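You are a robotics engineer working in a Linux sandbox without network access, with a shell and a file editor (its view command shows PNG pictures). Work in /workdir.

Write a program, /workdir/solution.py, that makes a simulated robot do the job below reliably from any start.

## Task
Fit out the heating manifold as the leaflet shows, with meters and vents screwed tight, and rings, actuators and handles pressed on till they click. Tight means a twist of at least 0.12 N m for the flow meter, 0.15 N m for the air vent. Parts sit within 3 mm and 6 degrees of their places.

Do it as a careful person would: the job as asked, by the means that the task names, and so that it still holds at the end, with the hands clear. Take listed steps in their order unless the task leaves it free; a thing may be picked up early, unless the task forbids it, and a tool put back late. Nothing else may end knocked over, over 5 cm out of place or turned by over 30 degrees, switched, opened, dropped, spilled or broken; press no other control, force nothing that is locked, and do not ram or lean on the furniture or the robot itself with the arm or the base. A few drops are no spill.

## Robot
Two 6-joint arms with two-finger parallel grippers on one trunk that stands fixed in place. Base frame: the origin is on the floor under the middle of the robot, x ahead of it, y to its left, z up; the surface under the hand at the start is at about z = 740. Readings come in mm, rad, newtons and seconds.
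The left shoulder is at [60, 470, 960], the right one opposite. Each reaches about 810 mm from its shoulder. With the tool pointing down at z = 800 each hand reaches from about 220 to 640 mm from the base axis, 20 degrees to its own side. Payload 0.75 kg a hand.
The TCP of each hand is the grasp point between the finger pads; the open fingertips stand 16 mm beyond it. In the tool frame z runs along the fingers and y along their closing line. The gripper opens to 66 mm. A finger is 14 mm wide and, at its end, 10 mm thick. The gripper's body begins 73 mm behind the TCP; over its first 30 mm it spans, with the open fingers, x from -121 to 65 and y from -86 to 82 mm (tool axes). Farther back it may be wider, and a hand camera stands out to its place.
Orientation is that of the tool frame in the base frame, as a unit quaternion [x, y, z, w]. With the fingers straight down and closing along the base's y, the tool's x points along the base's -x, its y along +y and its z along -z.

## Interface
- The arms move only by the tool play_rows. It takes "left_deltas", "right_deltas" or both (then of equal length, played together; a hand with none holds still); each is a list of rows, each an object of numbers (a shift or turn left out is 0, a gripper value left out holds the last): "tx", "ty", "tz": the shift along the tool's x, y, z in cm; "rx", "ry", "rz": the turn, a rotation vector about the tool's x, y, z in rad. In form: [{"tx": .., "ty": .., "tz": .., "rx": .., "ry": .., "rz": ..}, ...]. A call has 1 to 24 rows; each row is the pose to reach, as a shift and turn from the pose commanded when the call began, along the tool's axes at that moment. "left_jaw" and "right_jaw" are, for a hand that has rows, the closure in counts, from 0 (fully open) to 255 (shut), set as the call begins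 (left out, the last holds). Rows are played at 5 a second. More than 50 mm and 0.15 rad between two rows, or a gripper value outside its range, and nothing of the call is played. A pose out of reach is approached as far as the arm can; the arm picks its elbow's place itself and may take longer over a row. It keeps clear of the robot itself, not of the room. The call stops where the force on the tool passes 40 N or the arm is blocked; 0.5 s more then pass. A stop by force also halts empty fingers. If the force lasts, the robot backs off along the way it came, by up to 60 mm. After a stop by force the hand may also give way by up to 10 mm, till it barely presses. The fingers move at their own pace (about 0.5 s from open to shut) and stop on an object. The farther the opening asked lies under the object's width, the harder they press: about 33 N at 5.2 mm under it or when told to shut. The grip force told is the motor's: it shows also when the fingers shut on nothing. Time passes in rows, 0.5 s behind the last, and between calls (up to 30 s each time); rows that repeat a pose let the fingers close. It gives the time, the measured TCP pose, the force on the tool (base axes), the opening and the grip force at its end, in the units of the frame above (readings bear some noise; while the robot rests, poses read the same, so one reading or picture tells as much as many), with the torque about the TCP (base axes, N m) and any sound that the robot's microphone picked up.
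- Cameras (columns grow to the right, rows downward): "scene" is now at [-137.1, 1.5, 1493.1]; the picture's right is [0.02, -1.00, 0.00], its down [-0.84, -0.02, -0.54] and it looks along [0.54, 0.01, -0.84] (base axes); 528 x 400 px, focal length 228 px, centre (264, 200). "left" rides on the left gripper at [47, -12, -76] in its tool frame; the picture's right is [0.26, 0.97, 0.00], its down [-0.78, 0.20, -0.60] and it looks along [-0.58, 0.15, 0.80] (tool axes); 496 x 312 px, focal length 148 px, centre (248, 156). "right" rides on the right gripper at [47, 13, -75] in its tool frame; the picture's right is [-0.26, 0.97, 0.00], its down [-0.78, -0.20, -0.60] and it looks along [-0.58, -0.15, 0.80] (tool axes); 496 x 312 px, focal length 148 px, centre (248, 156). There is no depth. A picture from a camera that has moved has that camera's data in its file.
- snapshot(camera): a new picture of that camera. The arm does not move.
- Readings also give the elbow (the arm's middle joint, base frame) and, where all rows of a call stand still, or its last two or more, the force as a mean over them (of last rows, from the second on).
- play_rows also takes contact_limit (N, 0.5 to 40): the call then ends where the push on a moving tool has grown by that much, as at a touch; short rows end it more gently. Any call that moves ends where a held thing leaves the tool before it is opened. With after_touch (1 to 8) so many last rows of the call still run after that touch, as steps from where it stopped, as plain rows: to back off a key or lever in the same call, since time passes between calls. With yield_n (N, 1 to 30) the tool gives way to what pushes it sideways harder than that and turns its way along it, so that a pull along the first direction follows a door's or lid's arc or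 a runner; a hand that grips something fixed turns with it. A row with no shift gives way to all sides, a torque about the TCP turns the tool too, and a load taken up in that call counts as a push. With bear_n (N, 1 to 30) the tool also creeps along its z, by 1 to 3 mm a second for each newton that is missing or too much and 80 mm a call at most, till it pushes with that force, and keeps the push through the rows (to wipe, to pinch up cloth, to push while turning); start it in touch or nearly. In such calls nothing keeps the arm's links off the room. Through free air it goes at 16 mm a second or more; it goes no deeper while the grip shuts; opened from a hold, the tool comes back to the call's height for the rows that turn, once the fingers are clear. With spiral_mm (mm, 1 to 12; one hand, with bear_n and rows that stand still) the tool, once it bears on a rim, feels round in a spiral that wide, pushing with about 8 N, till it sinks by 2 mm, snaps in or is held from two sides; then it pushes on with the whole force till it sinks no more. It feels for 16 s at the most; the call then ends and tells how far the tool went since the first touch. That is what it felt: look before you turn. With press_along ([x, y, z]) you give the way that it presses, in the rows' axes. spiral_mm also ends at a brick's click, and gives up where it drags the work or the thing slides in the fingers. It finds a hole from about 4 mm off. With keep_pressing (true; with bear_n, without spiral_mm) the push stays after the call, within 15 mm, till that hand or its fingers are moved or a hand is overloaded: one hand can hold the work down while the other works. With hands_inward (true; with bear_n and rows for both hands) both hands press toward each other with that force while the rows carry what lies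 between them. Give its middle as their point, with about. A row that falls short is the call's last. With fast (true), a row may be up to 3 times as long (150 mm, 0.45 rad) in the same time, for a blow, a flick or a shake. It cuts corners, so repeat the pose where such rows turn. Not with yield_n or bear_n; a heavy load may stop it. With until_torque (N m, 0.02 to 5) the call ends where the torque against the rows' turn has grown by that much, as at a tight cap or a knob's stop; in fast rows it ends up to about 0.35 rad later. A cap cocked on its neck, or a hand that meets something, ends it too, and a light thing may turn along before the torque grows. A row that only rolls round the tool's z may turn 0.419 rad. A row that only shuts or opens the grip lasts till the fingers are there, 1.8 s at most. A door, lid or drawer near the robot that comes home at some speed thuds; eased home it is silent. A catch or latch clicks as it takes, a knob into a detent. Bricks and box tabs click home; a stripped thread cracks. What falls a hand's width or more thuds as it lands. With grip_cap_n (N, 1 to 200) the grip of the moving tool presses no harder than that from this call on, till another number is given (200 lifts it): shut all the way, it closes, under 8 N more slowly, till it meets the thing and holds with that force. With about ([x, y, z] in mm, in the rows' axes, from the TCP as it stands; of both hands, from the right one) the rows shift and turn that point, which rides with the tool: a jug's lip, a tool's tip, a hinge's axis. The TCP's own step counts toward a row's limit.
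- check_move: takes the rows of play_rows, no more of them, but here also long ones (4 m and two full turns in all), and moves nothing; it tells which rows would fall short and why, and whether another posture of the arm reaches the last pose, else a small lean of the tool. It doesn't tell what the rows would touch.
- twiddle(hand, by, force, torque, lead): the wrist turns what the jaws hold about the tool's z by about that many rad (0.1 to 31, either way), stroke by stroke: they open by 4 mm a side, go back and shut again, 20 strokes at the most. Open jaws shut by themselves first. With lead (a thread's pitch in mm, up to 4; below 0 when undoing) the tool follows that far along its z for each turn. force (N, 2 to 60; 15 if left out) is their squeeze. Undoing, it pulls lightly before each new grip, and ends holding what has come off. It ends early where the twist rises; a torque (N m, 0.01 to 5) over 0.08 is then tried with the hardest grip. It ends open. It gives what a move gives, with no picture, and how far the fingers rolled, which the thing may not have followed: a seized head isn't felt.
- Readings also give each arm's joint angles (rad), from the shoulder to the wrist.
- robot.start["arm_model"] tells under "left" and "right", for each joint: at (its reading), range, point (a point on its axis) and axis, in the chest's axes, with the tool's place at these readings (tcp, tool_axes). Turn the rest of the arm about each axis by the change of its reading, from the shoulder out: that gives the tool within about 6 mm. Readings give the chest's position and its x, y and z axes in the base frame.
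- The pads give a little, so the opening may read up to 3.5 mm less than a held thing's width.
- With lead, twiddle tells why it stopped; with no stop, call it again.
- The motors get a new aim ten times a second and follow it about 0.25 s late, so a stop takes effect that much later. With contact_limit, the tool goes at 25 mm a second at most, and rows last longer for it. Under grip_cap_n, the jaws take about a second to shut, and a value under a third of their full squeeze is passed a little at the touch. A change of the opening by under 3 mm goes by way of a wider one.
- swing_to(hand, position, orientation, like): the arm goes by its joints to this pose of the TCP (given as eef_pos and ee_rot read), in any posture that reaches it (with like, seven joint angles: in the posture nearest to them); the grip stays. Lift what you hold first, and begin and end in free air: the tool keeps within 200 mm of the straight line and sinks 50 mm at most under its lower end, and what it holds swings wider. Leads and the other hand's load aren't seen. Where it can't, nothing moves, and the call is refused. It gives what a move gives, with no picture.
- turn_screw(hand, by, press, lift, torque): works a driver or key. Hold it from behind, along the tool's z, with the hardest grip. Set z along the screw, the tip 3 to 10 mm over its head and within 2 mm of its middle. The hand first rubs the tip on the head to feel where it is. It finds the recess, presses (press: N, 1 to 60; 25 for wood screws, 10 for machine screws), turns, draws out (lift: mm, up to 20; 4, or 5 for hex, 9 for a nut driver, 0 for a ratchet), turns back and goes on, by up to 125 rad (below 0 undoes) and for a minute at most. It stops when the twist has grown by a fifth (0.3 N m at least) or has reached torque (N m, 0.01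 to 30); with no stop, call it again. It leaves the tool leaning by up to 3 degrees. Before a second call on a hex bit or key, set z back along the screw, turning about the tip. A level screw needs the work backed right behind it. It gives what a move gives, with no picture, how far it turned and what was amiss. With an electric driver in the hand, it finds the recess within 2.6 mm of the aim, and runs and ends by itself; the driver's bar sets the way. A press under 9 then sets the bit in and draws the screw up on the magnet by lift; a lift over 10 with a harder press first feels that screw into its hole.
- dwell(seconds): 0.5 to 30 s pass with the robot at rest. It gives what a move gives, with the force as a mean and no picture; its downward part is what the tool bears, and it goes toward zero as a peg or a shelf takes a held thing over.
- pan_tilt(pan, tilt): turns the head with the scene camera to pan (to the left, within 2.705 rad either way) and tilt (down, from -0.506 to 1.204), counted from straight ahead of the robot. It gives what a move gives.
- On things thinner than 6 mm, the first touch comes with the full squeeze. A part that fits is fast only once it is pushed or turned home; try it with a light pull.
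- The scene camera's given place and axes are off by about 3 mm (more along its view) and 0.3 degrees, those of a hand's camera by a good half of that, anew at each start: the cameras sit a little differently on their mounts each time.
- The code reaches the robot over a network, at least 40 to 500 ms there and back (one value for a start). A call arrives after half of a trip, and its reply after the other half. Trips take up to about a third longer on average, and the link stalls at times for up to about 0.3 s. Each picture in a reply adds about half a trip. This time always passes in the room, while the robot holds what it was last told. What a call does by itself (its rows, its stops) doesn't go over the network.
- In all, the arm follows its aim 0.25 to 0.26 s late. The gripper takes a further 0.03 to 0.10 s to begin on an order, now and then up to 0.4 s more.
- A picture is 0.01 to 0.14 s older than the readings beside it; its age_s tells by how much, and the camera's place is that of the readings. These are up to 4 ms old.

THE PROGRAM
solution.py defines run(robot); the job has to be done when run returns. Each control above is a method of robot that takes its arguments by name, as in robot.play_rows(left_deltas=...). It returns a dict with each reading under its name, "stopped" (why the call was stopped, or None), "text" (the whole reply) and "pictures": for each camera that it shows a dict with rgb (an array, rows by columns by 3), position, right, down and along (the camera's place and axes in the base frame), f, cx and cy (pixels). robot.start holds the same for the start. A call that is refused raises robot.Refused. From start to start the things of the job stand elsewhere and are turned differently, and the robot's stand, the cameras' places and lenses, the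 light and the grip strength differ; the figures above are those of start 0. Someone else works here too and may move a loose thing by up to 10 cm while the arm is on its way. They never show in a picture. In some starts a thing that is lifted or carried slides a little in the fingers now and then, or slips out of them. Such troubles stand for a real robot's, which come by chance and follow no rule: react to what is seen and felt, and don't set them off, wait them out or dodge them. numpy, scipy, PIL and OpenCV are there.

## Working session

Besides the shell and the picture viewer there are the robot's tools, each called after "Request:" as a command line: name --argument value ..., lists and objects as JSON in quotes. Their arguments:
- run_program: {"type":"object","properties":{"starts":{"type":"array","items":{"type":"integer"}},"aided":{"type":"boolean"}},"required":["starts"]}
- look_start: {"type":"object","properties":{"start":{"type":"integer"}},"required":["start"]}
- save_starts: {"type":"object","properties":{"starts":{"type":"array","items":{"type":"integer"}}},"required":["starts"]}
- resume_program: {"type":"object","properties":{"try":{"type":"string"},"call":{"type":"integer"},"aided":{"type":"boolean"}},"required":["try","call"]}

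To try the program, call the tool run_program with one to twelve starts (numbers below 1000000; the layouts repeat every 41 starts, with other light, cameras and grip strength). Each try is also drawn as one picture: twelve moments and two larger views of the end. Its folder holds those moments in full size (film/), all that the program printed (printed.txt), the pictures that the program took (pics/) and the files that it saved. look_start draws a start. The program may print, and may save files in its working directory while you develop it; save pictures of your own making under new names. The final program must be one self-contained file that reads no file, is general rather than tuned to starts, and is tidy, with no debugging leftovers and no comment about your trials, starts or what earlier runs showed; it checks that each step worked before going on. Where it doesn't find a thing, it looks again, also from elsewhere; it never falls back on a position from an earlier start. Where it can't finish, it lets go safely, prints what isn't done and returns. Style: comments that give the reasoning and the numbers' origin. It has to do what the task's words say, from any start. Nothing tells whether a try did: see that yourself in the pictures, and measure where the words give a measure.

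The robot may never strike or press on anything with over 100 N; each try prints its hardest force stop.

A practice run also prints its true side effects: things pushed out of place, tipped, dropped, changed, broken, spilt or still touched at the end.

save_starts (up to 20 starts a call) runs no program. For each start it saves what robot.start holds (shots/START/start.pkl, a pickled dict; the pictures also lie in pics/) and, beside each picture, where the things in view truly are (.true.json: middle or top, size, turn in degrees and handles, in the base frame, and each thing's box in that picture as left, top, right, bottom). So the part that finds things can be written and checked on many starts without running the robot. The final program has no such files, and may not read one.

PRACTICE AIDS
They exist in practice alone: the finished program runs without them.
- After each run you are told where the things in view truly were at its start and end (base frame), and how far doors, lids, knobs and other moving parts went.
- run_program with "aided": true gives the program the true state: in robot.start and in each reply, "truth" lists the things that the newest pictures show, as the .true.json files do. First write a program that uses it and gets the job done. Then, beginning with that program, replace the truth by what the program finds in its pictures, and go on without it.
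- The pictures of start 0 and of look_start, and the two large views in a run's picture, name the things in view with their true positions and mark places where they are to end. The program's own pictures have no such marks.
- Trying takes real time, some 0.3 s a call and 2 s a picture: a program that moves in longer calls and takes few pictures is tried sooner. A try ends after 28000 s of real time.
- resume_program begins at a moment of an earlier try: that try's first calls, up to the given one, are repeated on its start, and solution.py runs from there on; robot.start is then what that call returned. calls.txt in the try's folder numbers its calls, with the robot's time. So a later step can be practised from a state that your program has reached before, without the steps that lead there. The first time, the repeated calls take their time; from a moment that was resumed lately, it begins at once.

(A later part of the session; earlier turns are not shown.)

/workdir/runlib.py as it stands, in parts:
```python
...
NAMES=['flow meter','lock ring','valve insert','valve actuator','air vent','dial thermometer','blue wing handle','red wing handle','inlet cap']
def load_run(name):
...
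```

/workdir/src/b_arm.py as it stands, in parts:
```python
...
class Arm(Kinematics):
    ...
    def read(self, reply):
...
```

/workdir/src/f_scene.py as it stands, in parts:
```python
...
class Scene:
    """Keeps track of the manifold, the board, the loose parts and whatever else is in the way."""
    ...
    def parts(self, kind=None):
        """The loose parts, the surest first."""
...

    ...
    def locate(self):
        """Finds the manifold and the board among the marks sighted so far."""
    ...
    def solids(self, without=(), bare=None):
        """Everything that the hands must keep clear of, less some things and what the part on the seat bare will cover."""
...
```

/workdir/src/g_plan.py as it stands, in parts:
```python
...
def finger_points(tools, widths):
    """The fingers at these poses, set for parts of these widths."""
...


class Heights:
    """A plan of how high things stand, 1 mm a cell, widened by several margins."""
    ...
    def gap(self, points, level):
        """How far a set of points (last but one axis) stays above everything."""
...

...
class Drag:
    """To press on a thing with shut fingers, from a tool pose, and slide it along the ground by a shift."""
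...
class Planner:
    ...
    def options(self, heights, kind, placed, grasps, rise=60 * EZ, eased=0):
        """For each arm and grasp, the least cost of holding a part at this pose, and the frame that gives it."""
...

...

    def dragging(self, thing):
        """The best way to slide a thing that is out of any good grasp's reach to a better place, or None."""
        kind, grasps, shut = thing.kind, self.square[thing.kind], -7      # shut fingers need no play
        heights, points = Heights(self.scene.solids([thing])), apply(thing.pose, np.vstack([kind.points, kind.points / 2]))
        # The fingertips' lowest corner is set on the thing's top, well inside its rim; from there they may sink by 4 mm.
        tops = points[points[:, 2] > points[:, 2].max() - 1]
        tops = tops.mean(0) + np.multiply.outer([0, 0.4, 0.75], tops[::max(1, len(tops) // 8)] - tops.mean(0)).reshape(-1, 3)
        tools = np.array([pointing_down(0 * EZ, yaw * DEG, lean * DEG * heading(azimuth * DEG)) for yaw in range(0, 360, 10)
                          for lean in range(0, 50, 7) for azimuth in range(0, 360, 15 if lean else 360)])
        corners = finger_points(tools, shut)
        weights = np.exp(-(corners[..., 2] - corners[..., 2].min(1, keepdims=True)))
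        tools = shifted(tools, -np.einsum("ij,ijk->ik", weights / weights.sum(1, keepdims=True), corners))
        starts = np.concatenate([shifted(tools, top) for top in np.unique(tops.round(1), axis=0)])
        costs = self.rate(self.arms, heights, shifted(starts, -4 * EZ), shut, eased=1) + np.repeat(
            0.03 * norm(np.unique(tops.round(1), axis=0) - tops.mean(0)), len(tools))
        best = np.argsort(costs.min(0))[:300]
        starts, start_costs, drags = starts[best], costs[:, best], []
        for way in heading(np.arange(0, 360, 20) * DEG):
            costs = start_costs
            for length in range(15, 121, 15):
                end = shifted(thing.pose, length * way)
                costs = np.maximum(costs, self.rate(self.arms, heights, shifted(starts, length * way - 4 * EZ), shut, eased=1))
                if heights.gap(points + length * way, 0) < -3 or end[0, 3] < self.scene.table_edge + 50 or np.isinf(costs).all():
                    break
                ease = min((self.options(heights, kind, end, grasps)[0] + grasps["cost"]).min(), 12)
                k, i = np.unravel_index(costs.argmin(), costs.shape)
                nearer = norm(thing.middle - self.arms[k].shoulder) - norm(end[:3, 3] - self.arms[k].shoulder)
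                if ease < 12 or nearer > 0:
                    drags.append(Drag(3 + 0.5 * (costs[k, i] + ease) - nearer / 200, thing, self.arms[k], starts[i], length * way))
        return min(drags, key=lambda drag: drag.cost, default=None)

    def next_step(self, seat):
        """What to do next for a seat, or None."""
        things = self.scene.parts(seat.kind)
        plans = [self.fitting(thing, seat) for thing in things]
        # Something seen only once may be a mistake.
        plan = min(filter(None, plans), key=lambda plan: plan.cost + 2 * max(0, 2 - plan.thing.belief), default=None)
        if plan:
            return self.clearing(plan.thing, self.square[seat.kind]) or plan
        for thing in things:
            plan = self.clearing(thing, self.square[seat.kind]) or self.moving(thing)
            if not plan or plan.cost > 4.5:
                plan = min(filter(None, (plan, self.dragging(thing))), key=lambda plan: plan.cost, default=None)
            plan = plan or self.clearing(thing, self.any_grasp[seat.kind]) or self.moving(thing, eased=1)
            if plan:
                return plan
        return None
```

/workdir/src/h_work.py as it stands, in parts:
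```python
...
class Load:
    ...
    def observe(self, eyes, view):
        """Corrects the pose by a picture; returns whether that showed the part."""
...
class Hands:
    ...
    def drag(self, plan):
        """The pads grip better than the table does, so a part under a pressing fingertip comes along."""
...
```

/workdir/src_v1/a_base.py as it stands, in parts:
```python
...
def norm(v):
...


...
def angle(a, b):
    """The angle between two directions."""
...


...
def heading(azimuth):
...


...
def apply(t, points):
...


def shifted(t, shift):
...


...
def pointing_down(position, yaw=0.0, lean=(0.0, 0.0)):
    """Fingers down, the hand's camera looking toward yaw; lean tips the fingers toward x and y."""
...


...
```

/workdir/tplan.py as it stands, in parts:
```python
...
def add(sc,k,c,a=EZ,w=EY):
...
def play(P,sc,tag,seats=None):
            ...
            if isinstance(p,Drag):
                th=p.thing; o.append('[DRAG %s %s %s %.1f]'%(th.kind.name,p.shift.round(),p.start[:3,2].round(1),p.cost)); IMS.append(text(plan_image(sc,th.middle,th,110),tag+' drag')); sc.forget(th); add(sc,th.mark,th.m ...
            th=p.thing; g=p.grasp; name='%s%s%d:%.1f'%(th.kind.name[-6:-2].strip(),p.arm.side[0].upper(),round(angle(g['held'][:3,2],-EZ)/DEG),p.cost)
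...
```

```bash
cd /workdir; python - <<'E'
s=open('src/g_plan.py').read()
old=s[s.index('    def dragging(self, thing):'):s.index('    def next_step(self, seat):')]
new='''    def dragging(self, thing):
        """The best way to slide a thing that is out of any good grasp's reach to a better place, or None."""
        kind, grasps, shut = thing.kind, self.square[thing.kind], -7      # shut fingers need no play
        heights, points = Heights(self.scene.solids([thing])), apply(thing.pose, np.vstack([kind.points, kind.points / 2]))

        def rate(tools):
            """The fingertips may sink by 4 mm under the thing's top."""
            return np.minimum(*(self.rate(self.arms, heights, shifted(tools, -4 * EZ), shut, eased=e) + 1.5 * e for e in (1, 2)))

        # The fingertips' lowest corner is set on the thing's top; the nearer to its middle, the less it tips.
        tools = np.array([pointing_down(0 * EZ, yaw * DEG, lean * DEG * heading(azimuth * DEG)) for yaw in range(0, 360, 10)
                          for lean in range(0, 57, 7) for azimuth in range(0, 360, 12 if lean else 360)])
        corners = finger_points(tools, shut)
        lowness = np.exp(corners[..., 2:].min(1, keepdims=True) - corners[..., 2:])
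        tools = shifted(tools, -(lowness * corners).sum(1) / lowness.sum(1))
        top = points[points[:, 2] > points[:, 2].max() - 1]
        asides = np.unique(np.round(np.multiply.outer([0, 0.3, 0.5, 0.7], top[::len(top) // 6 + 1] - top.mean(0)).reshape(-1, 3) / 5), axis=0) * 5
        starts = np.concatenate([shifted(tools, top.mean(0) + aside) for aside in asides])
        tipping = np.repeat(0.01 * norm(asides) ** 2, len(tools))
        best = np.argsort(np.concatenate([rate(batch).min(0) for batch in np.split(starts, len(asides))]) + tipping)[:300]
        starts, tipping, drags = starts[best], tipping[best], []
        for way in heading(np.arange(0, 360, 20) * DEG):
            costs = rate(starts)
            for length in range(15, 121, 15):
                # Under the load the sticking joints fall some 10 mm short.
                end, shift = shifted(thing.pose, length * way), (length + 10) * way
                costs = np.maximum(costs, rate(shifted(starts, shift)))
                if heights.gap(points + length * way, 0) < -3 or end[0, 3] < self.scene.table_edge + 50 or np.isinf(costs).all():
                    break
                ease = min((self.options(heights, kind, end, grasps)[0] + grasps["cost"]).min(), 12)
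                k, i = np.unravel_index((costs + tipping).argmin(), costs.shape)
                nearer = norm(thing.middle - self.arms[k].shoulder) - norm(end[:3, 3] - self.arms[k].shoulder)
                if ease < 12 or nearer > 0:
                    drags.append(Drag(3 + (costs[k, i] + tipping[i] + ease) / 2 - nearer / 100, thing, self.arms[k], starts[i], shift))
        return min(drags, key=lambda drag: drag.cost, default=None)

'''
s=s.replace(old,new)
open('src/g_plan.py','w').write(s)
E
sed -i 's/th.middle+p.shift,/th.middle+p.shift-10*unit(p.shift),/' tplan.py
(timeout 570 python tplan.py 121 103 107 118 101 110 111 114 115 117 120 122 124 125 2>&1 | tail -n +2 > v/tplan.txt) &
cat > t44.py <<'E'
"""detector on the survey views of runs"""
from runlib import *
def match(sc,T):
    P=[t for t in T if t['name'] in NAMES]; o=[]; used=set()
    for t in P:
        c=[p for p in sc.parts(KINDS[NAMES.index(t['name'])]) if norm(p.middle-t['centre'])<16]
        if not c: o.append('MISS %s %s %s'%(t['name'],t['centre'],t['tilt']))
        else:
            used.add(id(c[0]))
            if abs(angle(c[0].axis,EZ)/DEG-t['tilt'])>12 or c[0].belief<2: o.append('poor %s %s tilt %.0f/%.0f b%.1f'%(t['name'],t['centre'],angle(c[0].axis,EZ)/DEG,t['tilt'],c[0].belief))
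    return o+['FALSE %s %s b%.1f n%d'%(p.kind.name,p.middle.round(),p.belief,len(p.sightings)) for p in sc.parts() if id(p) not in used]
for name in sys.argv[1:]:
    arms,V=load_run(name); V=[v for v in V if v.tag=='survey']; sc=Scene(); t0=time.process_time(); T=[]
    for v in V:
        sc.observe(v)
        for t in v.truth or []:
            if not any(t['name']==u['name'] and norm(np.subtract(t['centre'],u['centre']))<6 for u in T): T.append(t)
    ok=sc.locate(); print(name,ok,'%.0fs'%(time.process_time()-t0),len([t for t in T if t['name'] in NAMES]),sc.board.state,sc.manifold.state,[(t.middle.round().tolist(),t.axis.round(2).tolist(),round(t.belief,1)) for t in sc.things if t.mark==CORNER],'packs',[(t.middle.round().tolist(),round(t.belief,1)) for t in sc.things if t.mark==PACK])
    for o in match(sc,T): print('    ',o)
E
python t44.py 026_start103 026_start121 026_start107 026_start101 025_start1{04,08,10,18,20,24,25} 2>&1 | sed 's/np.float64//g'
```

```text
026_start103 True 10s 20 [501.45 139.    -0.01] [ 496.82 -297.63    4.7 ] [([400.0, -394.0, 741.0], [0.86, 0.33, -0.4], 4.0), ([637.0, -506.0, 757.0], [-0.5, -0.51, -0.7], 4.0), ([339.0, -506.0, 751.0], [0.73, -0.41, -0.55], 4.0), ([397.0, -504.0, 747.0], [-0.46, -0.86, 0.21], 4.0), ([400.0, -353.0, 748.0], [0.95, -0.0, -0.3], 4.0), ([662.0, -266.0, 742.0], [0.19, 0.97, 0.12], 4.0), ([524.0, -392.0, 749.0], [0.15, 0.78, -0.6], 4.0), ([407.0, -239.0, 736.0], [0.96, 0.18, -0.21], 4.0), ([299.0, 396.0, 729.0], [-0.93, -0.18, -0.31], (3.9)), ([669.0, -669.0, 766.0], [0.36, -0.76, 0.54], (3.8)), ([676.0, 157.0, 740.0], [0.51, 0.11, 0.86], (3.2)), ([717.0, 546.0, 767.0], [0.34, 0.86, 0.38], (3.0)), ([706.0, -271.0, 786.0], [0.13, 0.98, -0.12], (2.9)), ([462.0, -506.0, 747.0], [0.65, -0.76, 0.1], (2.9)), ([743.0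, -568.0, 853.0], [-0.21, -0.95, 0.23], (2.9)), ([608.0, -509.0, 740.0], [-0.32, -0.95, -0.02], (2.7)), ([335.0, -552.0, 767.0], [0.85, -0.48, 0.22], (2.6)), ([419.0, 557.0, 757.0], [0.15, 0.95, 0.29], (2.4)), ([667.0, 58.0, 752.0], [0.87, -0.06, 0.48], (2.4)), ([627.0, -164.0, 811.0], [0.69, 0.47, -0.55], (2.3)), ([771.0, -639.0, 825.0], [0.04, -0.99, -0.13], (2.0)), ([637.0, 109.0, 784.0], [0.84, 0.05, 0.54], (2.0)), ([678.0, -654.0, 796.0], [0.8, -0.11, 0.59], (2.0)), ([742.0, -279.0, 841.0], [-0.27, 0.81, -0.53], (1.9)), ([339.0, -596.0, 772.0], [0.59, 0.56, -0.58], (1.8)), ([611.0, 156.0, 789.0], [0.97, -0.15, 0.2], (1.7)), ([307.0, -573.0, 797.0], [-0.59, 0.7, -0.4], (1.5)), ([645.0, 628.0, 766.0], [-0.6, 0.62, -0.5], (1.5)), ([365.0, -440.0, 809.0], [0.79, -0.43, -0.45], (1.0)), ([698.0, -545.0, 857.0], [0.02, -0.99, 0.12], (1.0)), ([640.0, -47.0, 774.0], [-0.49, -0.82, -0.3], (1.0)), ([310.0, -683.0, 799.0], [-0.96, 0.29, 0.03], (1.0)), ([604.0, -415.0, 721.0], [-0.48, 0.63, -0.61], (0.9)), ([750.0, -413.0, 858.0], [0.94, 0.3, 0.18], (0.9)), ([619.0, -665.0, 784.0], [-0.7, 0.04, -0.72], (0.9)), ([617.0, -759.0, 820.0], [0.39, -0.61, 0.69], (0.9)), ([350.0, -436.0, 843.0], [-0.97, 0.25, 0.02], (0.7))] packs [([464.0, 480.0, 757.0], 4.0), ([576.0, 485.0, 747.0], 4.0)]
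     FALSE valve insert [560.  60. 772.] b4.0 n10
     FALSE thermometer [ 415. -377.  736.] b4.0 n6
     FALSE blue handle [607. -62. 766.] b2.2 n3
     FALSE thermometer [347. -39. 782.] b1.7 n3
     FALSE actuator [600. -94. 784.] b1.5 n2
     FALSE valve insert [670. 294. 804.] b1.5 n2
     FALSE air vent [751. 259. 716.] b1.0 n1
     FALSE air vent [714. 273. 724.] b1.0 n1
     FALSE red handle [ 567. -192.  752.] b1.0 n1
     FALSE inlet cap [470. 123. 724.] b1.0 n1
     FALSE lock ring [ 538. -173.  825.] b1.0 n1
     FALSE thermometer [ 713. -159.  778.] b1.0 n1
     FALSE thermometer [ 657. -179.  800.] b0.9 n1
     FALSE thermometer [575.  96. 757.] b0.9 n1
     FALSE valve insert [463.  71. 757.] b0.9 n2
     FALSE actuator [457. 475. 786.] b0.8 n1
     FALSE valve insert [ 293. -155.  757.] b0.5 n1
     FALSE valve insert [446.  75. 758.] b0.4 n2
     FALSE actuator [ 280. -313.  773.] b0.4 n1
026_start121 True 12s 20 [459.   139.03  -0.01] [ 454.24 -297.9     4.7 ] [([660.0, 60.0, 761.0], [0.91, -0.24, 0.35], 4.0), ([700.0, 560.0, 743.0], [0.39, 0.83, 0.39], 4.0), ([259.0, 361.0, 741.0], [-0.92, 0.24, 0.3], 4.0), ([609.0, -86.0, 810.0], [0.61, 0.78, -0.13], 4.0), ([673.0, 148.0, 743.0], [0.72, -0.26, 0.65], 4.0), ([634.0, 0.0, 791.0], [0.86, -0.21, 0.46], 4.0), ([635.0, -203.0, 791.0], [0.67, 0.61, -0.43], 4.0), ([663.0, -273.0, 743.0], [0.04, 1.0, 0.09], 4.0), ([598.0, -508.0, 750.0], [-0.59, -0.65, -0.48], 4.0), ([303.0, -499.0, 773.0], [0.22, -0.97, -0.09], 4.0), ([391.0, -498.0, 765.0], [-0.18, -0.86, 0.47], 4.0), ([363.0, -198.0, 739.0], [0.95, -0.15, -0.27], 4.0), ([357.0, -353.0, 751.0], [0.92, -0.16, -0.34], 4.0), ([362.0, -240.0, 739.0], [0.91, 0.3, -0.28], (3.8)), ([552.0, -353.0, 746.0], [-0.16, -0.97, -0.18], (3.6)), ([666.0, -274.0, 838.0], [-0.37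, 0.45, -0.81], (3.4)), ([787.0, -389.0, 811.0], [0.86, 0.16, 0.49], (3.0)), ([469.0, -503.0, 753.0], [0.57, -0.81, 0.13], (3.0)), ([254.0, 498.0, 732.0], [-0.94, -0.18, 0.3], (2.9)), ([577.0, -603.0, 807.0], [-0.86, 0.2, -0.46], (2.9)), ([393.0, 454.0, 730.0], [0.46, 0.88, -0.12], (2.9)), ([649.0, -176.0, 761.0], [0.86, 0.34, 0.39], (2.6)), ([549.0, -396.0, 753.0], [-0.55, 0.8, -0.26], (2.5)), ([640.0, 80.0, 779.0], [0.96, 0.17, 0.22], (2.5)), ([674.0, 108.0, 745.0], [0.81, -0.39, 0.43], (2.5)), ([654.0, -275.0, 814.0], [0.55, 0.57, 0.61], (2.4)), ([644.0, -130.0, 768.0], [0.08, 0.52, 0.85], (2.1)), ([587.0, -182.0, 811.0], [0.87, 0.45, 0.2], (2.0)), ([618.0, -652.0, 786.0], [0.47, -0.7, 0.53], (2.0)), ([551.0, -248.0, 728.0], [-0.9, 0.3, -0.31], (2.0)), ([643.0, -240.0, 773.0], [0.58, -0.79, 0.19], (2.0)), ([662.0, -637.0, 816.0], [0.61, -0.38, 0.69], (1.9)), ([723.0, -632.0, 832.0], [-0.15, -0.88, -0.46], (1.9)), ([647.0, 16.0, 764.0], [0.52, -0.29, 0.8], (1.9)), ([737.0, 273.0, 843.0], [0.73, -0.13, 0.67], (1.9)), ([337.0, -462.0, 802.0], [0.58, -0.68, -0.45], (1.7)), ([625.0, 608.0, 820.0], [0.37, 0.76, 0.53], (1.6)), ([352.0, -389.0, 745.0], [0.43, 0.87, -0.26], (1.5)), ([605.0, 81.0, 751.0], [0.22, 0.98, -0.02], (1.5)), ([731.0, -616.0, 841.0], [0.04, -1.0, -0.07], (1.0)), ([645.0, -87.0, 784.0], [0.97, -0.11, 0.22], (1.0)), ([344.0, -407.0, 841.0], [0.68, -0.74, -0.03], (1.0)), ([480.0, -408.0, 778.0], [0.83, 0.51, -0.22], (1.0)), ([745.0, -413.0, 847.0], [0.83, 0.19, 0.52], (1.0)), ([580.0, -29.0, 814.0], [0.75, 0.63, 0.21], (1.0)), ([625.0, -706.0, 769.0], [0.69, -0.52, 0.5], (0.8)), ([614.0, -279.0, 885.0], [-0.1, 0.06, 0.99], (0.7)), ([590.0, -225.0, 812.0], [0.84, -0.02, 0.54], (0.7)), ([297.0, 126.0, 795.0], [-0.68, 0.49, 0.54], (0.7)), ([754.0, 432.0, 828.0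], [0.25, -0.29, 0.92], (0.6)), ([626.0, 244.0, 740.0], [0.61, 0.64, 0.47], (0.3))] packs [([533.0, 485.0, 749.0], 4.0), ([423.0, 481.0, 754.0], 4.0)]
     poor flow meter [263.0, 34.0, 749.0] tilt 68/100 b4.0
     poor blue wing handle [338.0, -48.0, 747.0] tilt 61/90 b4.0
     FALSE valve insert [293.  30. 758.] b4.0 n8
     FALSE thermometer [470. -60. 770.] b3.4 n4
     FALSE blue handle [343. -62. 762.] b2.9 n5
     FALSE blue handle [540. 479. 767.] b2.8 n5
     FALSE actuator [428. 471. 783.] b1.7 n2
     FALSE air vent [ 501. -153.  841.] b1.6 n2
     FALSE flow meter [ 434. -149.  826.] b1.0 n1
     FALSE thermometer [608. 229. 802.] b1.0 n1
     FALSE blue handle [513. 482. 768.] b1.0 n1
     FALSE flow meter [ 481. -487.  790.] b1.0 n1
     FALSE actuator [462. 321. 716.] b1.0 n1
     FALSE air vent [341.  93. 814.] b1.0 n1
     FALSE red handle [ 510. -189.  753.] b1.0 n1
     FALSE thermometer [ 372. -344.  779.] b1.0 n1
     FALSE thermometer [440. -55. 806.] b1.0 n1
     FALSE actuator [467. -66. 783.] b0.9 n1
     FALSE lock ring [497. 101. 752.] b0.4 n1
     FALSE actuator [331. -70. 796.] b0.4 n2
026_start107 True 13s 20 [505.24 103.33   0.  ] [ 507.12 -334.39    4.72] [([646.0, -13.0, 767.0], [0.66, 0.75, 0.03], 4.0), ([664.0, 88.0, 746.0], [0.29, -0.88, 0.39], 4.0), ([637.0, -629.0, 817.0], [0.83, -0.35, 0.43], 4.0), ([412.0, -390.0, 743.0], [0.97, -0.02, -0.24], 4.0), ([408.0, -427.0, 741.0], [0.35, 0.87, -0.35], 4.0), ([415.0, -277.0, 742.0], [0.95, 0.12, 0.28], 4.0), ([651.0, -312.0, 785.0], [0.61, 0.76, 0.23], 4.0), ([658.0, -184.0, 768.0], [0.79, 0.45, 0.4], 4.0), ([351.0, -548.0, 744.0], [0.82, -0.35, -0.45], (3.9)), ([504.0, 530.0, 742.0], [-0.83, 0.32, -0.45], (3.8)), ([679.0, -267.0, 744.0], [0.89, -0.38, 0.25], (3.6)), ([389.0, -473.0, 818.0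], [0.72, -0.62, 0.3], (3.3)), ([518.0, -388.0, 733.0], [-0.57, -0.73, -0.37], (3.2)), ([413.0, -239.0, 736.0], [0.98, -0.02, -0.18], (3.1)), ([650.0, -538.0, 758.0], [-0.54, -0.63, -0.57], (3.0)), ([725.0, 524.0, 757.0], [0.3, 0.89, 0.33], (3.0)), ([616.0, -63.0, 809.0], [0.91, 0.08, 0.41], (2.9)), ([615.0, -429.0, 735.0], [-0.7, 0.31, -0.64], (2.6)), ([630.0, -80.0, 795.0], [0.5, 0.19, 0.85], (2.3)), ([775.0, 108.0, 800.0], [0.24, -0.89, -0.38], (1.9)), ([720.0, -656.0, 816.0], [0.48, -0.37, 0.79], (1.8)), ([754.0, -376.0, 833.0], [-0.32, 0.8, -0.51], (1.6)), ([611.0, 92.0, 785.0], [-0.13, -0.91, 0.41], (1.4)), ([719.0, -571.0, 851.0], [-0.15, -0.95, 0.28], (1.3)), ([692.0, -336.0, 731.0], [0.39, 0.87, -0.3], (1.0)), ([768.0, -658.0, 833.0], [-0.13, -0.98, 0.12], (1.0)), ([766.0, -626.0, 844.0], [-0.32, -0.92, -0.23], (1.0)), ([384.0, -431.0, 840.0], [0.75, -0.6, 0.27], (1.0)), ([664.0, -148.0, 760.0], [0.9, 0.3, 0.33], (1.0)), ([762.0, -402.0, 860.0], [0.87, 0.09, 0.49], (1.0)), ([625.0, -468.0, 813.0], [-0.61, -0.79, -0.02], (1.0)), ([485.0, -344.0, 738.0], [-0.96, 0.01, 0.27], (0.9)), ([614.0, -746.0, 841.0], [0.33, -0.71, 0.62], (0.9)), ([630.0, 564.0, 784.0], [-0.72, 0.68, 0.11], (0.9)), ([663.0, -80.0, 762.0], [0.93, -0.04, 0.38], (0.9)), ([572.0, -527.0, 796.0], [-0.1, -0.97, 0.21], (0.7)), ([719.0, -365.0, 810.0], [0.2, 0.9, 0.4], (0.6))] packs [([465.0, 445.0, 754.0], 4.0), ([575.0, 449.0, 751.0], (4.0))]
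     FALSE valve insert [376. 305. 756.] b4.0 n9
     FALSE lock ring [599. -85. 755.] b3.9 n4
     FALSE blue handle [575. 471. 754.] b2.9 n3
     FALSE blue handle [ 459. -224.  767.] b2.4 n3
     FALSE flow meter [ 567. -141.  783.] b2.0 n2
     FALSE red handle [595. -87. 768.] b1.9 n2
     FALSE thermometer [580. 244. 786.] b1.7 n3
     FALSE actuator [610. 185. 766.] b1.0 n1
     FALSE actuator [602. 235. 739.] b1.0 n1
     FALSE valve insert [442. 162. 770.] b1.0 n1
     FALSE actuator [445. -81. 729.] b1.0 n1
     FALSE lock ring [ 529. -190.  840.] b1.0 n1
     FALSE valve insert [601. -34. 771.] b1.0 n1
     FALSE valve insert [580. -41. 723.] b0.8 n1
     FALSE thermometer [595. 220. 771.] b0.8 n1
     FALSE valve insert [708. -80. 756.] b0.7 n1
026_start101 True 13s 20 [403.9   95.34  -0.  ] [ 403.69 -341.77    4.71] [([599.0, 24.0, 740.0], [0.1, -0.95, 0.3], 4.0), ([551.0, 180.0, 761.0], [0.9, 0.43, 0.0], 4.0), ([595.0, 178.0, 738.0], [-0.42, 0.82, -0.39], 4.0), ([640.0, 519.0, 744.0], [0.3, 0.94, 0.19], 4.0), ([551.0, 228.0, 748.0], [-0.05, -0.99, 0.1], 4.0), ([579.0, -18.0, 766.0], [0.78, -0.59, 0.19], 4.0), ([599.0, -394.0, 744.0], [0.33, 0.94, -0.12], 4.0), ([550.0, -545.0, 758.0], [-0.54, -0.84, -0.1], 4.0), ([502.0, -244.0, 730.0], [-0.62, -0.59, -0.52], 4.0), ([505.0, -402.0, 741.0], [-0.22, -0.97, -0.12], 4.0), ([499.0, -437.0, 752.0], [-0.9, 0.12, -0.42], 4.0), ([559.0, -376.0, 794.0], [0.91, -0.28, 0.31], 4.0), ([635.0, -406.0, 770.0], [0.29, 0.94, 0.14], 4.0), ([596.0, -230.0, 748.0], [0.88, -0.48, 0.06], 4.0), ([690.0, 65.0, 821.0], [0.69, -0.42, 0.59], (3.6)), ([571.0, -675.0, 788.0], [0.72, -0.6, 0.35], (3.5)), ([500.0, -286.0, 749.0], [-0.93, 0.0, -0.37], (3.3)), ([656.0, 167.0, 858.0], [0.06, -0.93, 0.36], (3.0)), ([687.0, 202.0, 846.0], [0.82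, 0.03, 0.58], (2.6)), ([336.0, 483.0, 732.0], [0.89, -0.2, -0.42], (2.6)), ([671.0, -577.0, 859.0], [-0.27, -0.93, 0.23], (2.6)), ([447.0, 479.0, 732.0], [0.73, 0.02, -0.69], (2.5)), ([304.0, -393.0, 738.0], [0.81, -0.54, -0.21], (2.4)), ([307.0, -284.0, 723.0], [0.74, 0.53, -0.41], (2.4)), ([605.0, 619.0, 802.0], [0.78, -0.6, -0.17], (2.3)), ([381.0, 480.0, 749.0], [-0.98, -0.09, -0.18], (2.0)), ([598.0, -182.0, 739.0], [0.77, -0.64, -0.03], (1.9)), ([542.0, -316.0, 791.0], [0.93, 0.36, -0.05], (1.9)), ([716.0, 335.0, 828.0], [0.61, -0.09, 0.79], (1.8)), ([710.0, -654.0, 830.0], [-0.25, -0.95, 0.19], (1.8)), ([259.0, -540.0, 775.0], [0.69, -0.48, -0.54], (1.6)), ([707.0, 83.0, 827.0], [0.53, -0.17, 0.83], (1.5)), ([306.0, -487.0, 813.0], [0.73, -0.67, 0.11], (1.4)), ([252.0, 173.0, 796.0], [-0.89, 0.19, 0.41], (1.4)), ([728.0, -410.0, 811.0], [-0.3, 0.88, -0.36], (1.3)), ([589.0, -90.0, 757.0], [0.78, -0.38, 0.49], (1.1)), ([315.0, -430.0, 842.0], [0.71, -0.5, -0.5], (1.0)), ([626.0, -664.0, 808.0], [0.72, -0.43, 0.55], (1.0)), ([528.0, -521.0, 764.0], [-0.46, -0.76, 0.46], (0.9)), ([233.0, 262.0, 766.0], [-0.86, 0.44, 0.26], (0.9)), ([698.0, 393.0, 835.0], [0.68, -0.01, 0.73], (0.9)), ([630.0, -553.0, 865.0], [-0.39, -0.9, 0.19], (0.7)), ([571.0, 438.0, 803.0], [-0.48, 0.84, 0.24], (0.3))] packs [([365.0, 438.0, 752.0], 4.0), ([475.0, 441.0, 747.0], 4.0)]
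     poor air vent [571.0, -47.0, 755.0] tilt 62/85 b4.0
     FALSE thermometer [ 461. -256.  831.] b3.9 n7
     FALSE valve insert [302. 178. 769.] b3.7 n7
     FALSE thermometer [ 485. -419.  734.] b2.9 n3
     FALSE thermometer [543. 208. 771.] b2.7 n5
     FALSE inlet cap [473.  75. 754.] b2.2 n3
     FALSE valve insert [604. 132. 758.] b2.0 n2
     FALSE actuator [562. 234. 808.] b1.0 n1
     FALSE valve insert [285. 102. 770.] b1.0 n1
     FALSE red handle [ 445. -256.  750.] b1.0 n1
     FALSE thermometer [ 329. -246.  777.] b1.0 n1
     FALSE air vent [525. -29. 810.] b1.0 n1
     FALSE actuator [ 402. -258.  781.] b1.0 n1
     FALSE thermometer [544. 235. 802.] b1.0 n1
     FALSE actuator [378. 434. 808.] b1.0 n1
     FALSE valve insert [558. -44. 758.] b0.9 n1
     FALSE thermometer [533. 172. 802.] b0.6 n1
     FALSE thermometer [263. 107. 753.] b0.6 n2
     FALSE red handle [287. 269. 756.] b0.6 n1
     FALSE flow meter [225.  85. 766.] b0.3 n1
025_start104 True 12s 20 [455.64  95.57   0.  ] [ 456.56 -341.49    4.71] [([659.0, 92.0, 747.0], [0.77, -0.13, 0.63], 4.0), ([668.0, 137.0, 744.0], [0.82, -0.27, 0.5], 4.0), ([619.0, -279.0, 738.0], [0.17, 0.98, 0.03], 4.0), ([604.0, -549.0, 754.0], [-0.44, -0.87, -0.24], 4.0), ([362.0, -286.0, 744.0], [0.89, 0.12, -0.45], 4.0), ([733.0, -615.0, 836.0], [-0.2, -0.96, 0.2], (3.8)), ([660.0, 57.0, 739.0], [0.81, -0.43, 0.4], (3.7)), ([360.0, -398.0, 745.0], [0.91, -0.01, -0.41], (3.6)), ([543.0, -225.0, 765.0], [-0.98, -0.11, 0.14], (3.1)), ([676.0, 516.0, 759.0], [0.22, 0.96, 0.17], (3.0)), ([609.0, 598.0, 743.0], [-0.45, 0.52, -0.72], (3.0)), ([301.0, -549.0, 754.0], [0.69, -0.48, -0.55], (3.0)), ([636.0, -64.0, 749.0], [0.3, 0.9, 0.32], (2.9)), ([595.0, -636.0, 811.0], [0.28, -0.89, 0.36], (2.9)), ([436.0, 411.0, 746.0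], [-0.11, 0.99, 0.04], (2.8)), ([581.0, -56.0, 813.0], [0.87, 0.21, -0.45], (2.5)), ([742.0, -391.0, 852.0], [0.86, -0.13, 0.49], (2.0)), ([384.0, 477.0, 742.0], [0.55, 0.28, -0.78], (2.0)), ([428.0, 486.0, 723.0], [-0.2, -0.51, -0.83], (2.0)), ([359.0, -433.0, 745.0], [-0.03, 0.95, -0.3], (2.0)), ([586.0, -25.0, 805.0], [0.82, 0.23, 0.52], (1.9)), ([351.0, -427.0, 850.0], [0.83, -0.43, -0.35], (1.9)), ([735.0, -323.0, 776.0], [0.05, 0.82, -0.56], (1.9)), ([626.0, -196.0, 743.0], [0.84, -0.41, 0.35], (1.9)), ([755.0, 299.0, 828.0], [0.68, -0.25, 0.69], (1.8)), ([574.0, 19.0, 813.0], [0.91, -0.41, 0.1], (1.2)), ([579.0, -474.0, 815.0], [-0.13, -0.88, 0.46], (1.0)), ([559.0, -253.0, 716.0], [-0.06, -0.92, -0.39], (1.0)), ([754.0, -658.0, 826.0], [-0.23, -0.96, 0.13], (1.0)), ([641.0, -732.0, 750.0], [0.98, -0.13, 0.16], (1.0)), ([550.0, -430.0, 759.0], [-0.38, 0.32, -0.87], (1.0)), ([326.0, -733.0, 842.0], [0.01, 0.66, -0.75], (1.0)), ([580.0, -237.0, 902.0], [0.63, -0.32, 0.71], (1.0)), ([338.0, -277.0, 829.0], [0.91, -0.3, 0.29], (1.0)), ([787.0, -388.0, 810.0], [0.54, 0.7, 0.46], (0.9)), ([731.0, -428.0, 866.0], [0.65, -0.49, 0.58], (0.7)), ([359.0, -549.0, 749.0], [-0.2, -0.97, 0.17], (0.7)), ([653.0, -407.0, 785.0], [0.83, -0.4, 0.38], (0.6)), ([307.0, -62.0, 718.0], [0.25, 0.97, 0.06], (0.5)), ([556.0, -293.0, 722.0], [-0.93, 0.22, -0.3], (0.5)), ([558.0, -403.0, 728.0], [-0.74, -0.6, -0.31], (0.4))] packs [([415.0, 438.0, 753.0], 4.0), ([525.0, 441.0, 750.0], 4.0)]
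< truncated lines 81-113 >
....0, 757.0], [0.31, 0.92, -0.24], (1.0)), ([626.0, -412.0, 817.0], [0.61, 0.22, 0.76], (1.0)), ([540.0, -466.0, 777.0], [0.89, 0.3, 0.35], (0.9)), ([672.0, 164.0, 883.0], [-0.09, -0.99, 0.08], (0.9)), ([670.0, -463.0, 815.0], [0.87, 0.49, 0.04], (0.8)), ([540.0, -344.0, 761.0], [0.88, 0.47, 0.11], (0.8)), ([347.0, -576.0, 787.0], [0.68, 0.62, -0.38], (0.8)), ([131.0, 503.0, 806.0], [-0.59, -0.77, -0.25], (0.2))] packs [([464.0, 438.0, 751.0], 4.0), ([574.0, 440.0, 749.0], (4.0))]
     FALSE valve insert [ 698. -191.  772.] b2.7 n3
     FALSE thermometer [456. 448. 768.] b1.8 n2
     FALSE thermometer [611. 260. 790.] b1.7 n2
     FALSE blue handle [572. 439. 765.] b1.5 n2
     FALSE thermometer [630. 256. 773.] b1.0 n1
     FALSE red handle [ 566. -252.  767.] b1.0 n1
     FALSE air vent [ 622. -101.  772.] b1.0 n1
     FALSE flow meter [657. -62. 791.] b1.0 n1
     FALSE red handle [ 554. -225.  816.] b0.6 n2
     FALSE thermometer [675. -45. 771.] b0.3 n1
025_start118 True 9s 20 [454.75  91.46  -0.  ] [ 454.44 -345.46    4.71] [([613.0, 106.0, 747.0], [0.89, 0.0, 0.46], 4.0), ([435.0, 474.0, 745.0], [-0.17, -0.69, -0.7], 4.0), ([628.0, -317.0, 744.0], [0.01, 1.0, -0.03], 4.0), ([597.0, -550.0, 754.0], [-0.68, -0.64, -0.37], 4.0), ([604.0, -199.0, 767.0], [0.69, 0.5, 0.53], 4.0), ([536.0, -555.0, 744.0], [-0.29, -0.93, 0.24], 4.0), ([357.0, -286.0, 742.0], [0.18, 0.92, -0.35], 4.0), ([611.0, -283.0, 761.0], [0.64, 0.75, 0.16], 4.0), ([653.0, -324.0, 780.0], [0.74, 0.42, 0.52], 4.0), ([660.0, 506.0, 778.0], [0.19, 0.96, 0.23], (4.0)), ([579.0, 71.0, 783.0], [0.44, -0.86, -0.25], (4.0)), ([301.0, -550.0, 759.0], [0.8, -0.42, -0.44], (3.9)), ([360.0, -249.0, 740.0], [0.93, 0.02, -0.36], (3.9)), ([358.0, -400.0, 747.0], [0.89, -0.25, -0.37], (3.7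)), ([470.0, -547.0, 750.0], [0.72, -0.53, 0.45], (3.4)), ([615.0, -90.0, 747.0], [0.63, 0.26, 0.73], (3.2)), ([589.0, -627.0, 823.0], [-0.13, -0.79, 0.59], (3.2)), ([351.0, -542.0, 766.0], [-0.34, -0.79, 0.51], (3.0)), ([575.0, -608.0, 818.0], [-0.48, -0.76, 0.44], (3.0)), ([553.0, -296.0, 729.0], [-0.9, 0.09, -0.43], (3.0)), ([602.0, -40.0, 758.0], [0.44, 0.9, -0.01], (3.0)), ([744.0, -355.0, 835.0], [0.38, 0.51, 0.77], (2.4)), ([681.0, -555.0, 880.0], [-0.35, -0.92, 0.17], (2.4)), ([575.0, -85.0, 789.0], [0.53, 0.65, 0.55], (2.3)), ([567.0, 114.0, 833.0], [0.99, 0.05, 0.15], (2.2)), ([354.0, -438.0, 743.0], [0.17, 0.94, -0.3], (2.0)), ([555.0, -399.0, 751.0], [-0.36, -0.91, 0.2], (2.0)), ([564.0, -500.0, 800.0], [0.06, -0.98, 0.19], (2.0)), ([557.0, -252.0, 730.0], [-0.55, -0.82, -0.15], (2.0)), ([581.0, -486.0, 805.0], [-0.87, -0.47, -0.14], (2.0)), ([622.0, -226.0, 748.0], [0.96, -0.16, 0.24], (2.0)), ([386.0, 476.0, 742.0], [0.69, 0.12, -0.72], (1.9)), ([727.0, 125.0, 814.0], [-0.3, -0.84, -0.45], (1.9)), ([735.0, 263.0, 844.0], [0.65, -0.16, 0.74], (1.9)), ([440.0, 399.0, 750.0], [-0.9, 0.41, 0.12], (1.8)), ([589.0, 23.0, 791.0], [0.98, 0.18, 0.03], (1.8)), ([544.0, -416.0, 778.0], [-0.21, 0.54, -0.82], (1.0)), ([612.0, -702.0, 793.0], [-0.37, -0.77, 0.52], (1.0)), ([612.0, 614.0, 831.0], [0.62, -0.73, -0.28], (1.0)), ([457.0, -94.0, 781.0], [-0.21, 0.59, -0.78], (1.0)), ([348.0, -429.0, 849.0], [0.75, -0.62, 0.25], (1.0)), ([719.0, -630.0, 850.0], [-0.38, -0.89, -0.26], (1.0)), ([618.0, -158.0, 751.0], [0.95, 0.12, 0.3], (1.0)), ([610.0, -778.0, 800.0], [-0.31, -0.45, 0.84], (1.0)), ([734.0, -412.0, 855.0], [0.91, 0.01, 0.41], (1.0)), ([618.0, -656.0, 824.0], [0.55, -0.67, 0.51], (1.0)), ([541.0, -204.0, 871.0], [0.23, 0.42, -0.88], (1.0)), ([564.0, 189.0, 817.0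], [0.75, -0.54, 0.38], (0.9)), ([609.0, -286.0, 883.0], [0.04, 0.23, 0.97], (0.8)), ([500.0, 478.0, 730.0], [0.89, -0.23, -0.4], (0.8)), ([629.0, -522.0, 885.0], [-0.24, -0.97, 0.01], (0.7)), ([486.0, -543.0, 781.0], [0.7, -0.67, 0.24], (0.3))] packs [([416.0, 436.0, 750.0], 4.0), ([526.0, 437.0, 750.0], 4.0)]
     FALSE thermometer [ 553. -274.  726.] b1.3 n2
     FALSE actuator [ 620. -265.  786.] b1.0 n1
     FALSE red handle [ 508. -261.  751.] b1.0 n1
     FALSE flow meter [ 569. -126.  730.] b1.0 n1
     FALSE flow meter [304. 265. 750.] b1.0 n1
     FALSE thermometer [302.  45. 757.] b1.0 n1
     FALSE thermometer [ 443. -207.  862.] b1.0 n1
     FALSE valve insert [659. -59. 756.] b1.0 n1
     FALSE thermometer [410. 127. 770.] b0.3 n2
     FALSE inlet cap [ 501. -392.  725.] b0.3 n1
025_start120 True 9s 20 [502.37  99.81   0.01] [ 506.95 -337.13    4.72] [([700.0, 83.0, 751.0], [0.71, -0.37, 0.59], 4.0), ([299.0, 307.0, 742.0], [-0.97, -0.12, -0.23], 4.0), ([412.0, -241.0, 744.0], [1.0, -0.09, 0.02], 4.0), ([536.0, -392.0, 744.0], [0.21, -0.98, 0.04], 4.0), ([665.0, -191.0, 768.0], [0.71, 0.44, 0.55], 4.0), ([408.0, -431.0, 745.0], [0.25, 0.79, -0.57], 4.0), ([408.0, -277.0, 742.0], [0.37, 0.92, -0.14], 4.0), ([657.0, -321.0, 770.0], [0.47, 0.82, -0.31], 4.0), ([694.0, -18.0, 751.0], [0.93, -0.13, 0.34], 4.0), ([415.0, -392.0, 740.0], [0.98, -0.17, -0.13], 4.0), ([352.0, -544.0, 758.0], [0.68, -0.72, 0.16], 4.0), ([655.0, -539.0, 757.0], [-0.46, -0.86, -0.21], 4.0), ([669.0, 41.0, 776.0], [0.6, -0.79, -0.11], (3.9)), ([730.0, 526.0, 746.0], [0.12, 0.85, 0.51], (3.0)), ([644.0, 7.0, 851.0], [0.14, -0.51, -0.85], (2.6)), ([594.0, -81.0, 849.0], [0.93, 0.06, 0.37], (2.5)), ([633.0, -625.0, 819.0], [0.83, -0.5, 0.25], (2.2)), ([414.0, -379.0, 778.0], [0.48, -0.88,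 0.04], (2.0)), ([371.0, -440.0, 840.0], [-0.93, 0.01, 0.37], (1.9)), ([501.0, -546.0, 747.0], [0.69, -0.66, 0.3], (1.9)), ([484.0, 413.0, 754.0], [-0.24, 0.93, -0.28], (1.9)), ([627.0, 84.0, 798.0], [0.81, -0.41, 0.41], (1.9)), ([628.0, -16.0, 822.0], [0.83, -0.12, 0.54], (1.9)), ([634.0, 126.0, 782.0], [0.04, 1.0, -0.01], (1.9)), ([724.0, -400.0, 849.0], [-0.27, 0.81, -0.52], (1.7)), ([659.0, -513.0, 891.0], [-0.33, -0.84, 0.43], (1.0)), ([760.0, -624.0, 854.0], [-0.49, -0.79, 0.37], (1.0)), ([759.0, -652.0, 839.0], [-0.11, -0.97, 0.24], (1.0)), ([638.0, -122.0, 795.0], [0.33, 0.89, 0.31], (1.0)), ([618.0, -24.0, 798.0], [0.51, 0.85, 0.17], (1.0)), ([690.0, -713.0, 758.0], [0.87, -0.26, 0.42], (1.0)), ([640.0, 637.0, 833.0], [0.97, -0.2, 0.13], (0.8)), ([569.0, -548.0, 863.0], [0.96, -0.12, 0.24], (0.7)), ([572.0, -528.0, 795.0], [0.0, -0.98, 0.18], (0.6)), ([614.0, -743.0, 842.0], [0.63, -0.54, 0.55], (0.6)), ([701.0, -379.0, 809.0], [0.18, 0.9, 0.39], (0.3))] packs [([459.0, 444.0, 752.0], 4.0), ([569.0, 446.0, 752.0], (3.8))]
     poor inlet cap [664.0, 243.0, 750.0] tilt 0/0 b2.0
     FALSE valve insert [427. -36. 770.] b4.0 n8
     FALSE thermometer [ 428. -421.  731.] b4.0 n7
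     FALSE thermometer [632. -86. 778.] b3.7 n4
     FALSE thermometer [ 427. -259.  730.] b3.5 n5
     FALSE valve insert [378. -43. 769.] b3.0 n6
     FALSE inlet cap [648. 247. 765.] b3.0 n3
     FALSE valve insert [ 755. -209.  755.] b1.0 n1
     FALSE blue handle [ 457. -240.  755.] b1.0 n1
     FALSE thermometer [600. 234. 757.] b1.0 n1
     FALSE actuator [622. 201. 723.] b1.0 n1
     FALSE actuator [663. 151. 777.] b1.0 n1
     FALSE inlet cap [654. -28. 727.] b1.0 n2
     FALSE air vent [618. 162. 808.] b1.0 n1
     FALSE valve insert [364. -27. 813.] b0.9 n1
     FALSE actuator [636. 240. 736.] b0.6 n1
     FALSE thermometer [592. 156. 797.] b0.5 n3
     FALSE blue handle [ 451. -226.  754.] b0.3 n2
025_start124 True 10s 20 [451.57 145.74  -0.  ] [ 451.71 -291.55    4.71] [([637.0, 42.0, 742.0], [0.02, -0.92, 0.39], 4.0), ([487.0, -234.0, 748.0], [0.03, 0.88, 0.47], 4.0), ([591.0, -495.0, 761.0], [-0.6, -0.48, -0.63], 4.0), ([635.0, -373.0, 751.0], [0.25, 0.97, -0.06], 4.0), ([357.0, -197.0, 747.0], [0.99, 0.05, -0.13], 4.0), ([306.0, -493.0, 779.0], [0.39, -0.92, -0.02], 4.0), ([553.0, -382.0, 744.0], [-0.3, 0.95, -0.06], 4.0), ([357.0, -346.0, 745.0], [0.98, -0.09, -0.17], 4.0), ([358.0, -234.0, 743.0], [0.99, 0.08, -0.15], 4.0), ([574.0, 62.0, 792.0], [-0.28, -0.9, 0.34], (4.0)), ([631.0, -216.0, 755.0], [0.72, -0.29, 0.63], (3.8)), ([552.0, -343.0, 727.0], [-0.72, -0.62, -0.31], (3.4)), ([601.0, -258.0, 779.0], [0.28, 0.74, 0.61], (3.2)), ([599.0, 9.0, 793.0], [0.6, -0.53, 0.6], (3.1)), ([682.0, 566.0, 750.0], [0.73, 0.04, 0.69], (3.0)), ([700.0, -386.0, 835.0], [0.65, 0.5, 0.57], (2.8)), ([435.0, -499.0, 739.0], [0.72, -0.69, 0.04], (2.7)), ([350.0, -383.0, 741.0], [0.29, 0.92, -0.25], (2.7)), ([684.0, 180.0, 852.0], [-0.24, -0.96, 0.1], (2.5)), ([635.0, -268.0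, 755.0], [0.87, -0.33, 0.36], (2.5)), ([616.0, -640.0, 785.0], [0.05, -0.84, 0.53], (2.3)), ([674.0, 299.0, 870.0], [0.44, 0.32, 0.84], (2.2)), ([564.0, -88.0, 832.0], [0.77, 0.02, 0.64], (2.2)), ([390.0, -494.0, 764.0], [-0.07, -0.96, 0.29], (2.0)), ([432.0, 459.0, 734.0], [-0.99, 0.06, 0.1], (2.0)), ([549.0, -237.0, 738.0], [-0.94, -0.01, -0.35], (2.0)), ([721.0, -619.0, 832.0], [-0.41, -0.64, -0.64], (2.0)), ([394.0, 450.0, 755.0], [0.77, 0.5, -0.38], (1.9)), ([639.0, -642.0, 805.0], [0.45, -0.7, 0.56], (1.9)), ([553.0, -197.0, 727.0], [-0.42, -0.91, -0.01], (1.8)), ([617.0, -108.0, 771.0], [0.78, 0.05, 0.62], (1.8)), ([707.0, 80.0, 838.0], [-0.15, -0.56, -0.81], (1.5)), ([648.0, 96.0, 822.0], [0.59, -0.32, 0.74], (1.2)), ([404.0, -232.0, 721.0], [-0.22, 0.98, 0.0], (1.2)), ([678.0, -525.0, 878.0], [-0.34, -0.91, 0.22], (1.2)), ([608.0, -161.0, 797.0], [0.96, -0.25, 0.13], (1.1)), ([587.0, 48.0, 787.0], [-0.02, -0.99, 0.14], (1.0)), ([720.0, -595.0, 854.0], [-0.3, -0.95, 0.11], (1.0)), ([343.0, -451.0, 804.0], [0.53, -0.61, -0.59], (1.0)), ([340.0, -404.0, 839.0], [0.52, -0.74, 0.42], (1.0)), ([628.0, -488.0, 887.0], [-0.27, -0.96, -0.12], (1.0)), ([464.0, -100.0, 727.0], [1.0, -0.08, -0.02], (1.0)), ([303.0, -633.0, 790.0], [0.24, 0.72, -0.65], (1.0)), ([562.0, 226.0, 824.0], [0.38, 0.16, 0.91], (1.0)), ([602.0, -801.0, 815.0], [0.93, -0.13, 0.33], (1.0)), ([735.0, -436.0, 852.0], [0.91, 0.07, 0.4], (0.9)), ([703.0, -416.0, 852.0], [-0.18, 0.98, -0.06], (0.8)), ([614.0, -703.0, 788.0], [0.62, -0.48, 0.62], (0.8)), ([538.0, -529.0, 853.0], [0.0, -0.86, 0.51], (0.7)), ([592.0, -213.0, 825.0], [0.94, -0.35, -0.04], (0.7)), ([681.0, 111.0, 845.0], [-0.19, -0.72, -0.67], (0.7)), ([582.0, 194.0, 778.0], [0.97, -0.06, -0.22], (0.6)), ([587.0, -634.0, 787.0], [-0.88, 0.44,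 -0.2], (0.5))] packs [([413.0, 488.0, 753.0], 4.0), ([523.0, 493.0, 748.0], 4.0)]
     FALSE air vent [ 404. -140.  788.] b3.6 n5
     FALSE thermometer [547. 268. 797.] b2.6 n6
     FALSE actuator [ 452. -215.  782.] b1.9 n2
     FALSE actuator [ 452. -352.  782.] b1.9 n2
     FALSE thermometer [424. 460. 794.] b1.9 n2
     FALSE thermometer [ 649. -138.  776.] b1.8 n2
     FALSE thermometer [ 549. -380.  726.] b1.4 n3
     FALSE air vent [ 404. -119.  788.] b1.4 n2
     FALSE thermometer [528. 233. 794.] b1.0 n1
     FALSE thermometer [550. 255. 769.] b1.0 n1
     FALSE flow meter [ 431. -142.  823.] b1.0 n1
     FALSE red handle [ 508. -186.  754.] b1.0 n1
     FALSE lock ring [ 483. -160.  831.] b1.0 n1
     FALSE valve insert [ 687. -131.  757.] b1.0 n1
     FALSE thermometer [ 371. -336.  779.] b1.0 n1
     FALSE thermometer [303. -60. 732.] b0.9 n1
     FALSE valve insert [ 703. -186.  752.] b0.9 n1
     FALSE actuator [414. 476. 786.] b0.8 n1
     FALSE blue handle [ 395. -182.  756.] b0.7 n1
     FALSE red handle [ 510. -170.  778.] b0.5 n2
     FALSE thermometer [551. 364. 755.] b0.4 n2
025_start125 True 9s 20 [447.42 145.26   0.01] [ 450.09 -292.44    4.72] [([588.0, 118.0, 774.0], [0.84, 0.3, 0.45], 4.0), ([381.0, 461.0, 733.0], [0.27, 0.95, 0.19], 4.0), ([608.0, 3.0, 763.0], [0.93, -0.02, 0.37], 4.0), ([643.0, -300.0, 760.0], [0.61, -0.09, 0.79], 4.0), ([587.0, -495.0, 763.0], [-0.59, -0.48, -0.66], 4.0), ([423.0, -497.0, 746.0], [-0.6, -0.73, 0.34], 4.0), ([632.0, -210.0, 759.0], [0.79, 0.04, 0.62], 4.0), ([304.0, -496.0, 774.0], [0.24, -0.96, 0.17], 4.0), ([654.0, -301.0, 789.0], [0.68, 0.24, 0.7], 4.0), ([616.0, -247.0, 782.0], [0.39, 0.88, 0.28], 4.0), ([358.0, -194.0, 738.0], [0.96, -0.24, -0.15], 4.0), ([549.0, -388.0, 745.0], [-0.47, 0.84, -0.26], 4.0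), ([355.0, -348.0, 746.0], [0.95, -0.18, -0.25], 4.0), ([358.0, -236.0, 736.0], [0.89, 0.41, -0.2], 4.0), ([585.0, 92.0, 770.0], [0.39, -0.9, -0.2], 4.0), ([664.0, 553.0, 764.0], [0.34, 0.8, 0.49], (4.0)), ([548.0, -346.0, 744.0], [-0.6, -0.8, -0.07], (4.0)), ([576.0, -436.0, 808.0], [-0.7, -0.71, -0.1], (3.8)), ([542.0, -239.0, 759.0], [-0.45, 0.88, 0.15], (3.7)), ([457.0, -54.0, 745.0], [-0.95, -0.23, -0.2], (3.6)), ([629.0, -662.0, 766.0], [0.24, -0.69, 0.68], (3.5)), ([440.0, -192.0, 754.0], [-0.85, -0.51, 0.13], (3.4)), ([576.0, -601.0, 806.0], [-0.94, 0.08, -0.33], (2.9)), ([712.0, -314.0, 793.0], [-0.04, 0.75, -0.66], (2.9)), ([458.0, -502.0, 752.0], [0.44, -0.89, 0.09], (2.9)), ([610.0, -76.0, 777.0], [0.86, 0.37, 0.36], (2.8)), ([350.0, -384.0, 739.0], [0.33, 0.93, -0.16], (2.7)), ([684.0, -527.0, 874.0], [-0.25, -0.97, 0.04], (2.4)), ([718.0, -622.0, 842.0], [0.16, -0.98, -0.08], (2.0)), ([335.0, -459.0, 799.0], [0.62, -0.56, -0.55], (2.0)), ([431.0, 456.0, 759.0], [-0.47, 0.88, 0.06], (2.0)), ([549.0, -197.0, 740.0], [-0.41, -0.88, -0.25], (2.0)), ([663.0, -645.0, 797.0], [0.7, 0.0, 0.71], (2.0)), ([360.0, -496.0, 753.0], [0.68, -0.72, -0.1], (2.0)), ([632.0, -231.0, 770.0], [0.92, -0.31, 0.23], (1.9)), ([775.0, -351.0, 819.0], [0.79, 0.16, 0.59], (1.9)), ([639.0, -268.0, 755.0], [0.7, 0.67, 0.26], (1.9)), ([686.0, 286.0, 866.0], [0.62, 0.18, 0.76], (1.5)), ([747.0, -419.0, 843.0], [0.67, -0.15, 0.72], (1.0)), ([691.0, 164.0, 828.0], [-0.1, -0.89, -0.44], (1.0)), ([720.0, -594.0, 848.0], [-0.12, -0.96, -0.25], (1.0)), ([341.0, -403.0, 836.0], [0.76, -0.65, 0.04], (1.0)), ([340.0, -193.0, 790.0], [0.41, 0.43, -0.8], (1.0)), ([622.0, -94.0, 761.0], [0.79, 0.45, 0.41], (1.0)), ([574.0, -4.0, 809.0], [0.9, 0.17, 0.4], (0.9)), ([622.0, -157.0, 772.0], [0.87, -0.14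, 0.47], (0.9)), ([564.0, -39.0, 796.0], [0.86, 0.22, 0.46], (0.9)), ([624.0, -492.0, 883.0], [-0.11, -0.97, -0.21], (0.7))] packs [([516.0, 493.0, 748.0], 4.0), ([406.0, 487.0, 753.0], 4.0)]
     FALSE blue handle [525. 485. 767.] b3.9 n4
     FALSE valve insert [457. 240. 770.] b3.0 n8
     FALSE air vent [ 494. -143.  828.] b2.8 n3
     FALSE thermometer [ 661. -268.  775.] b1.6 n2
     FALSE valve insert [655. -30. 758.] b1.6 n2
     FALSE flow meter [ 427. -142.  824.] b1.0 n1
     FALSE flow meter [293. 237. 776.] b1.0 n1
     FALSE blue handle [311.  95. 769.] b1.0 n1
     FALSE flow meter [ 640. -265.  770.] b1.0 n1
     FALSE valve insert [461. 260. 803.] b1.0 n1
     FALSE blue handle [ 396. -183.  760.] b0.7 n1
     FALSE air vent [496.  65. 750.] b0.6 n1
```

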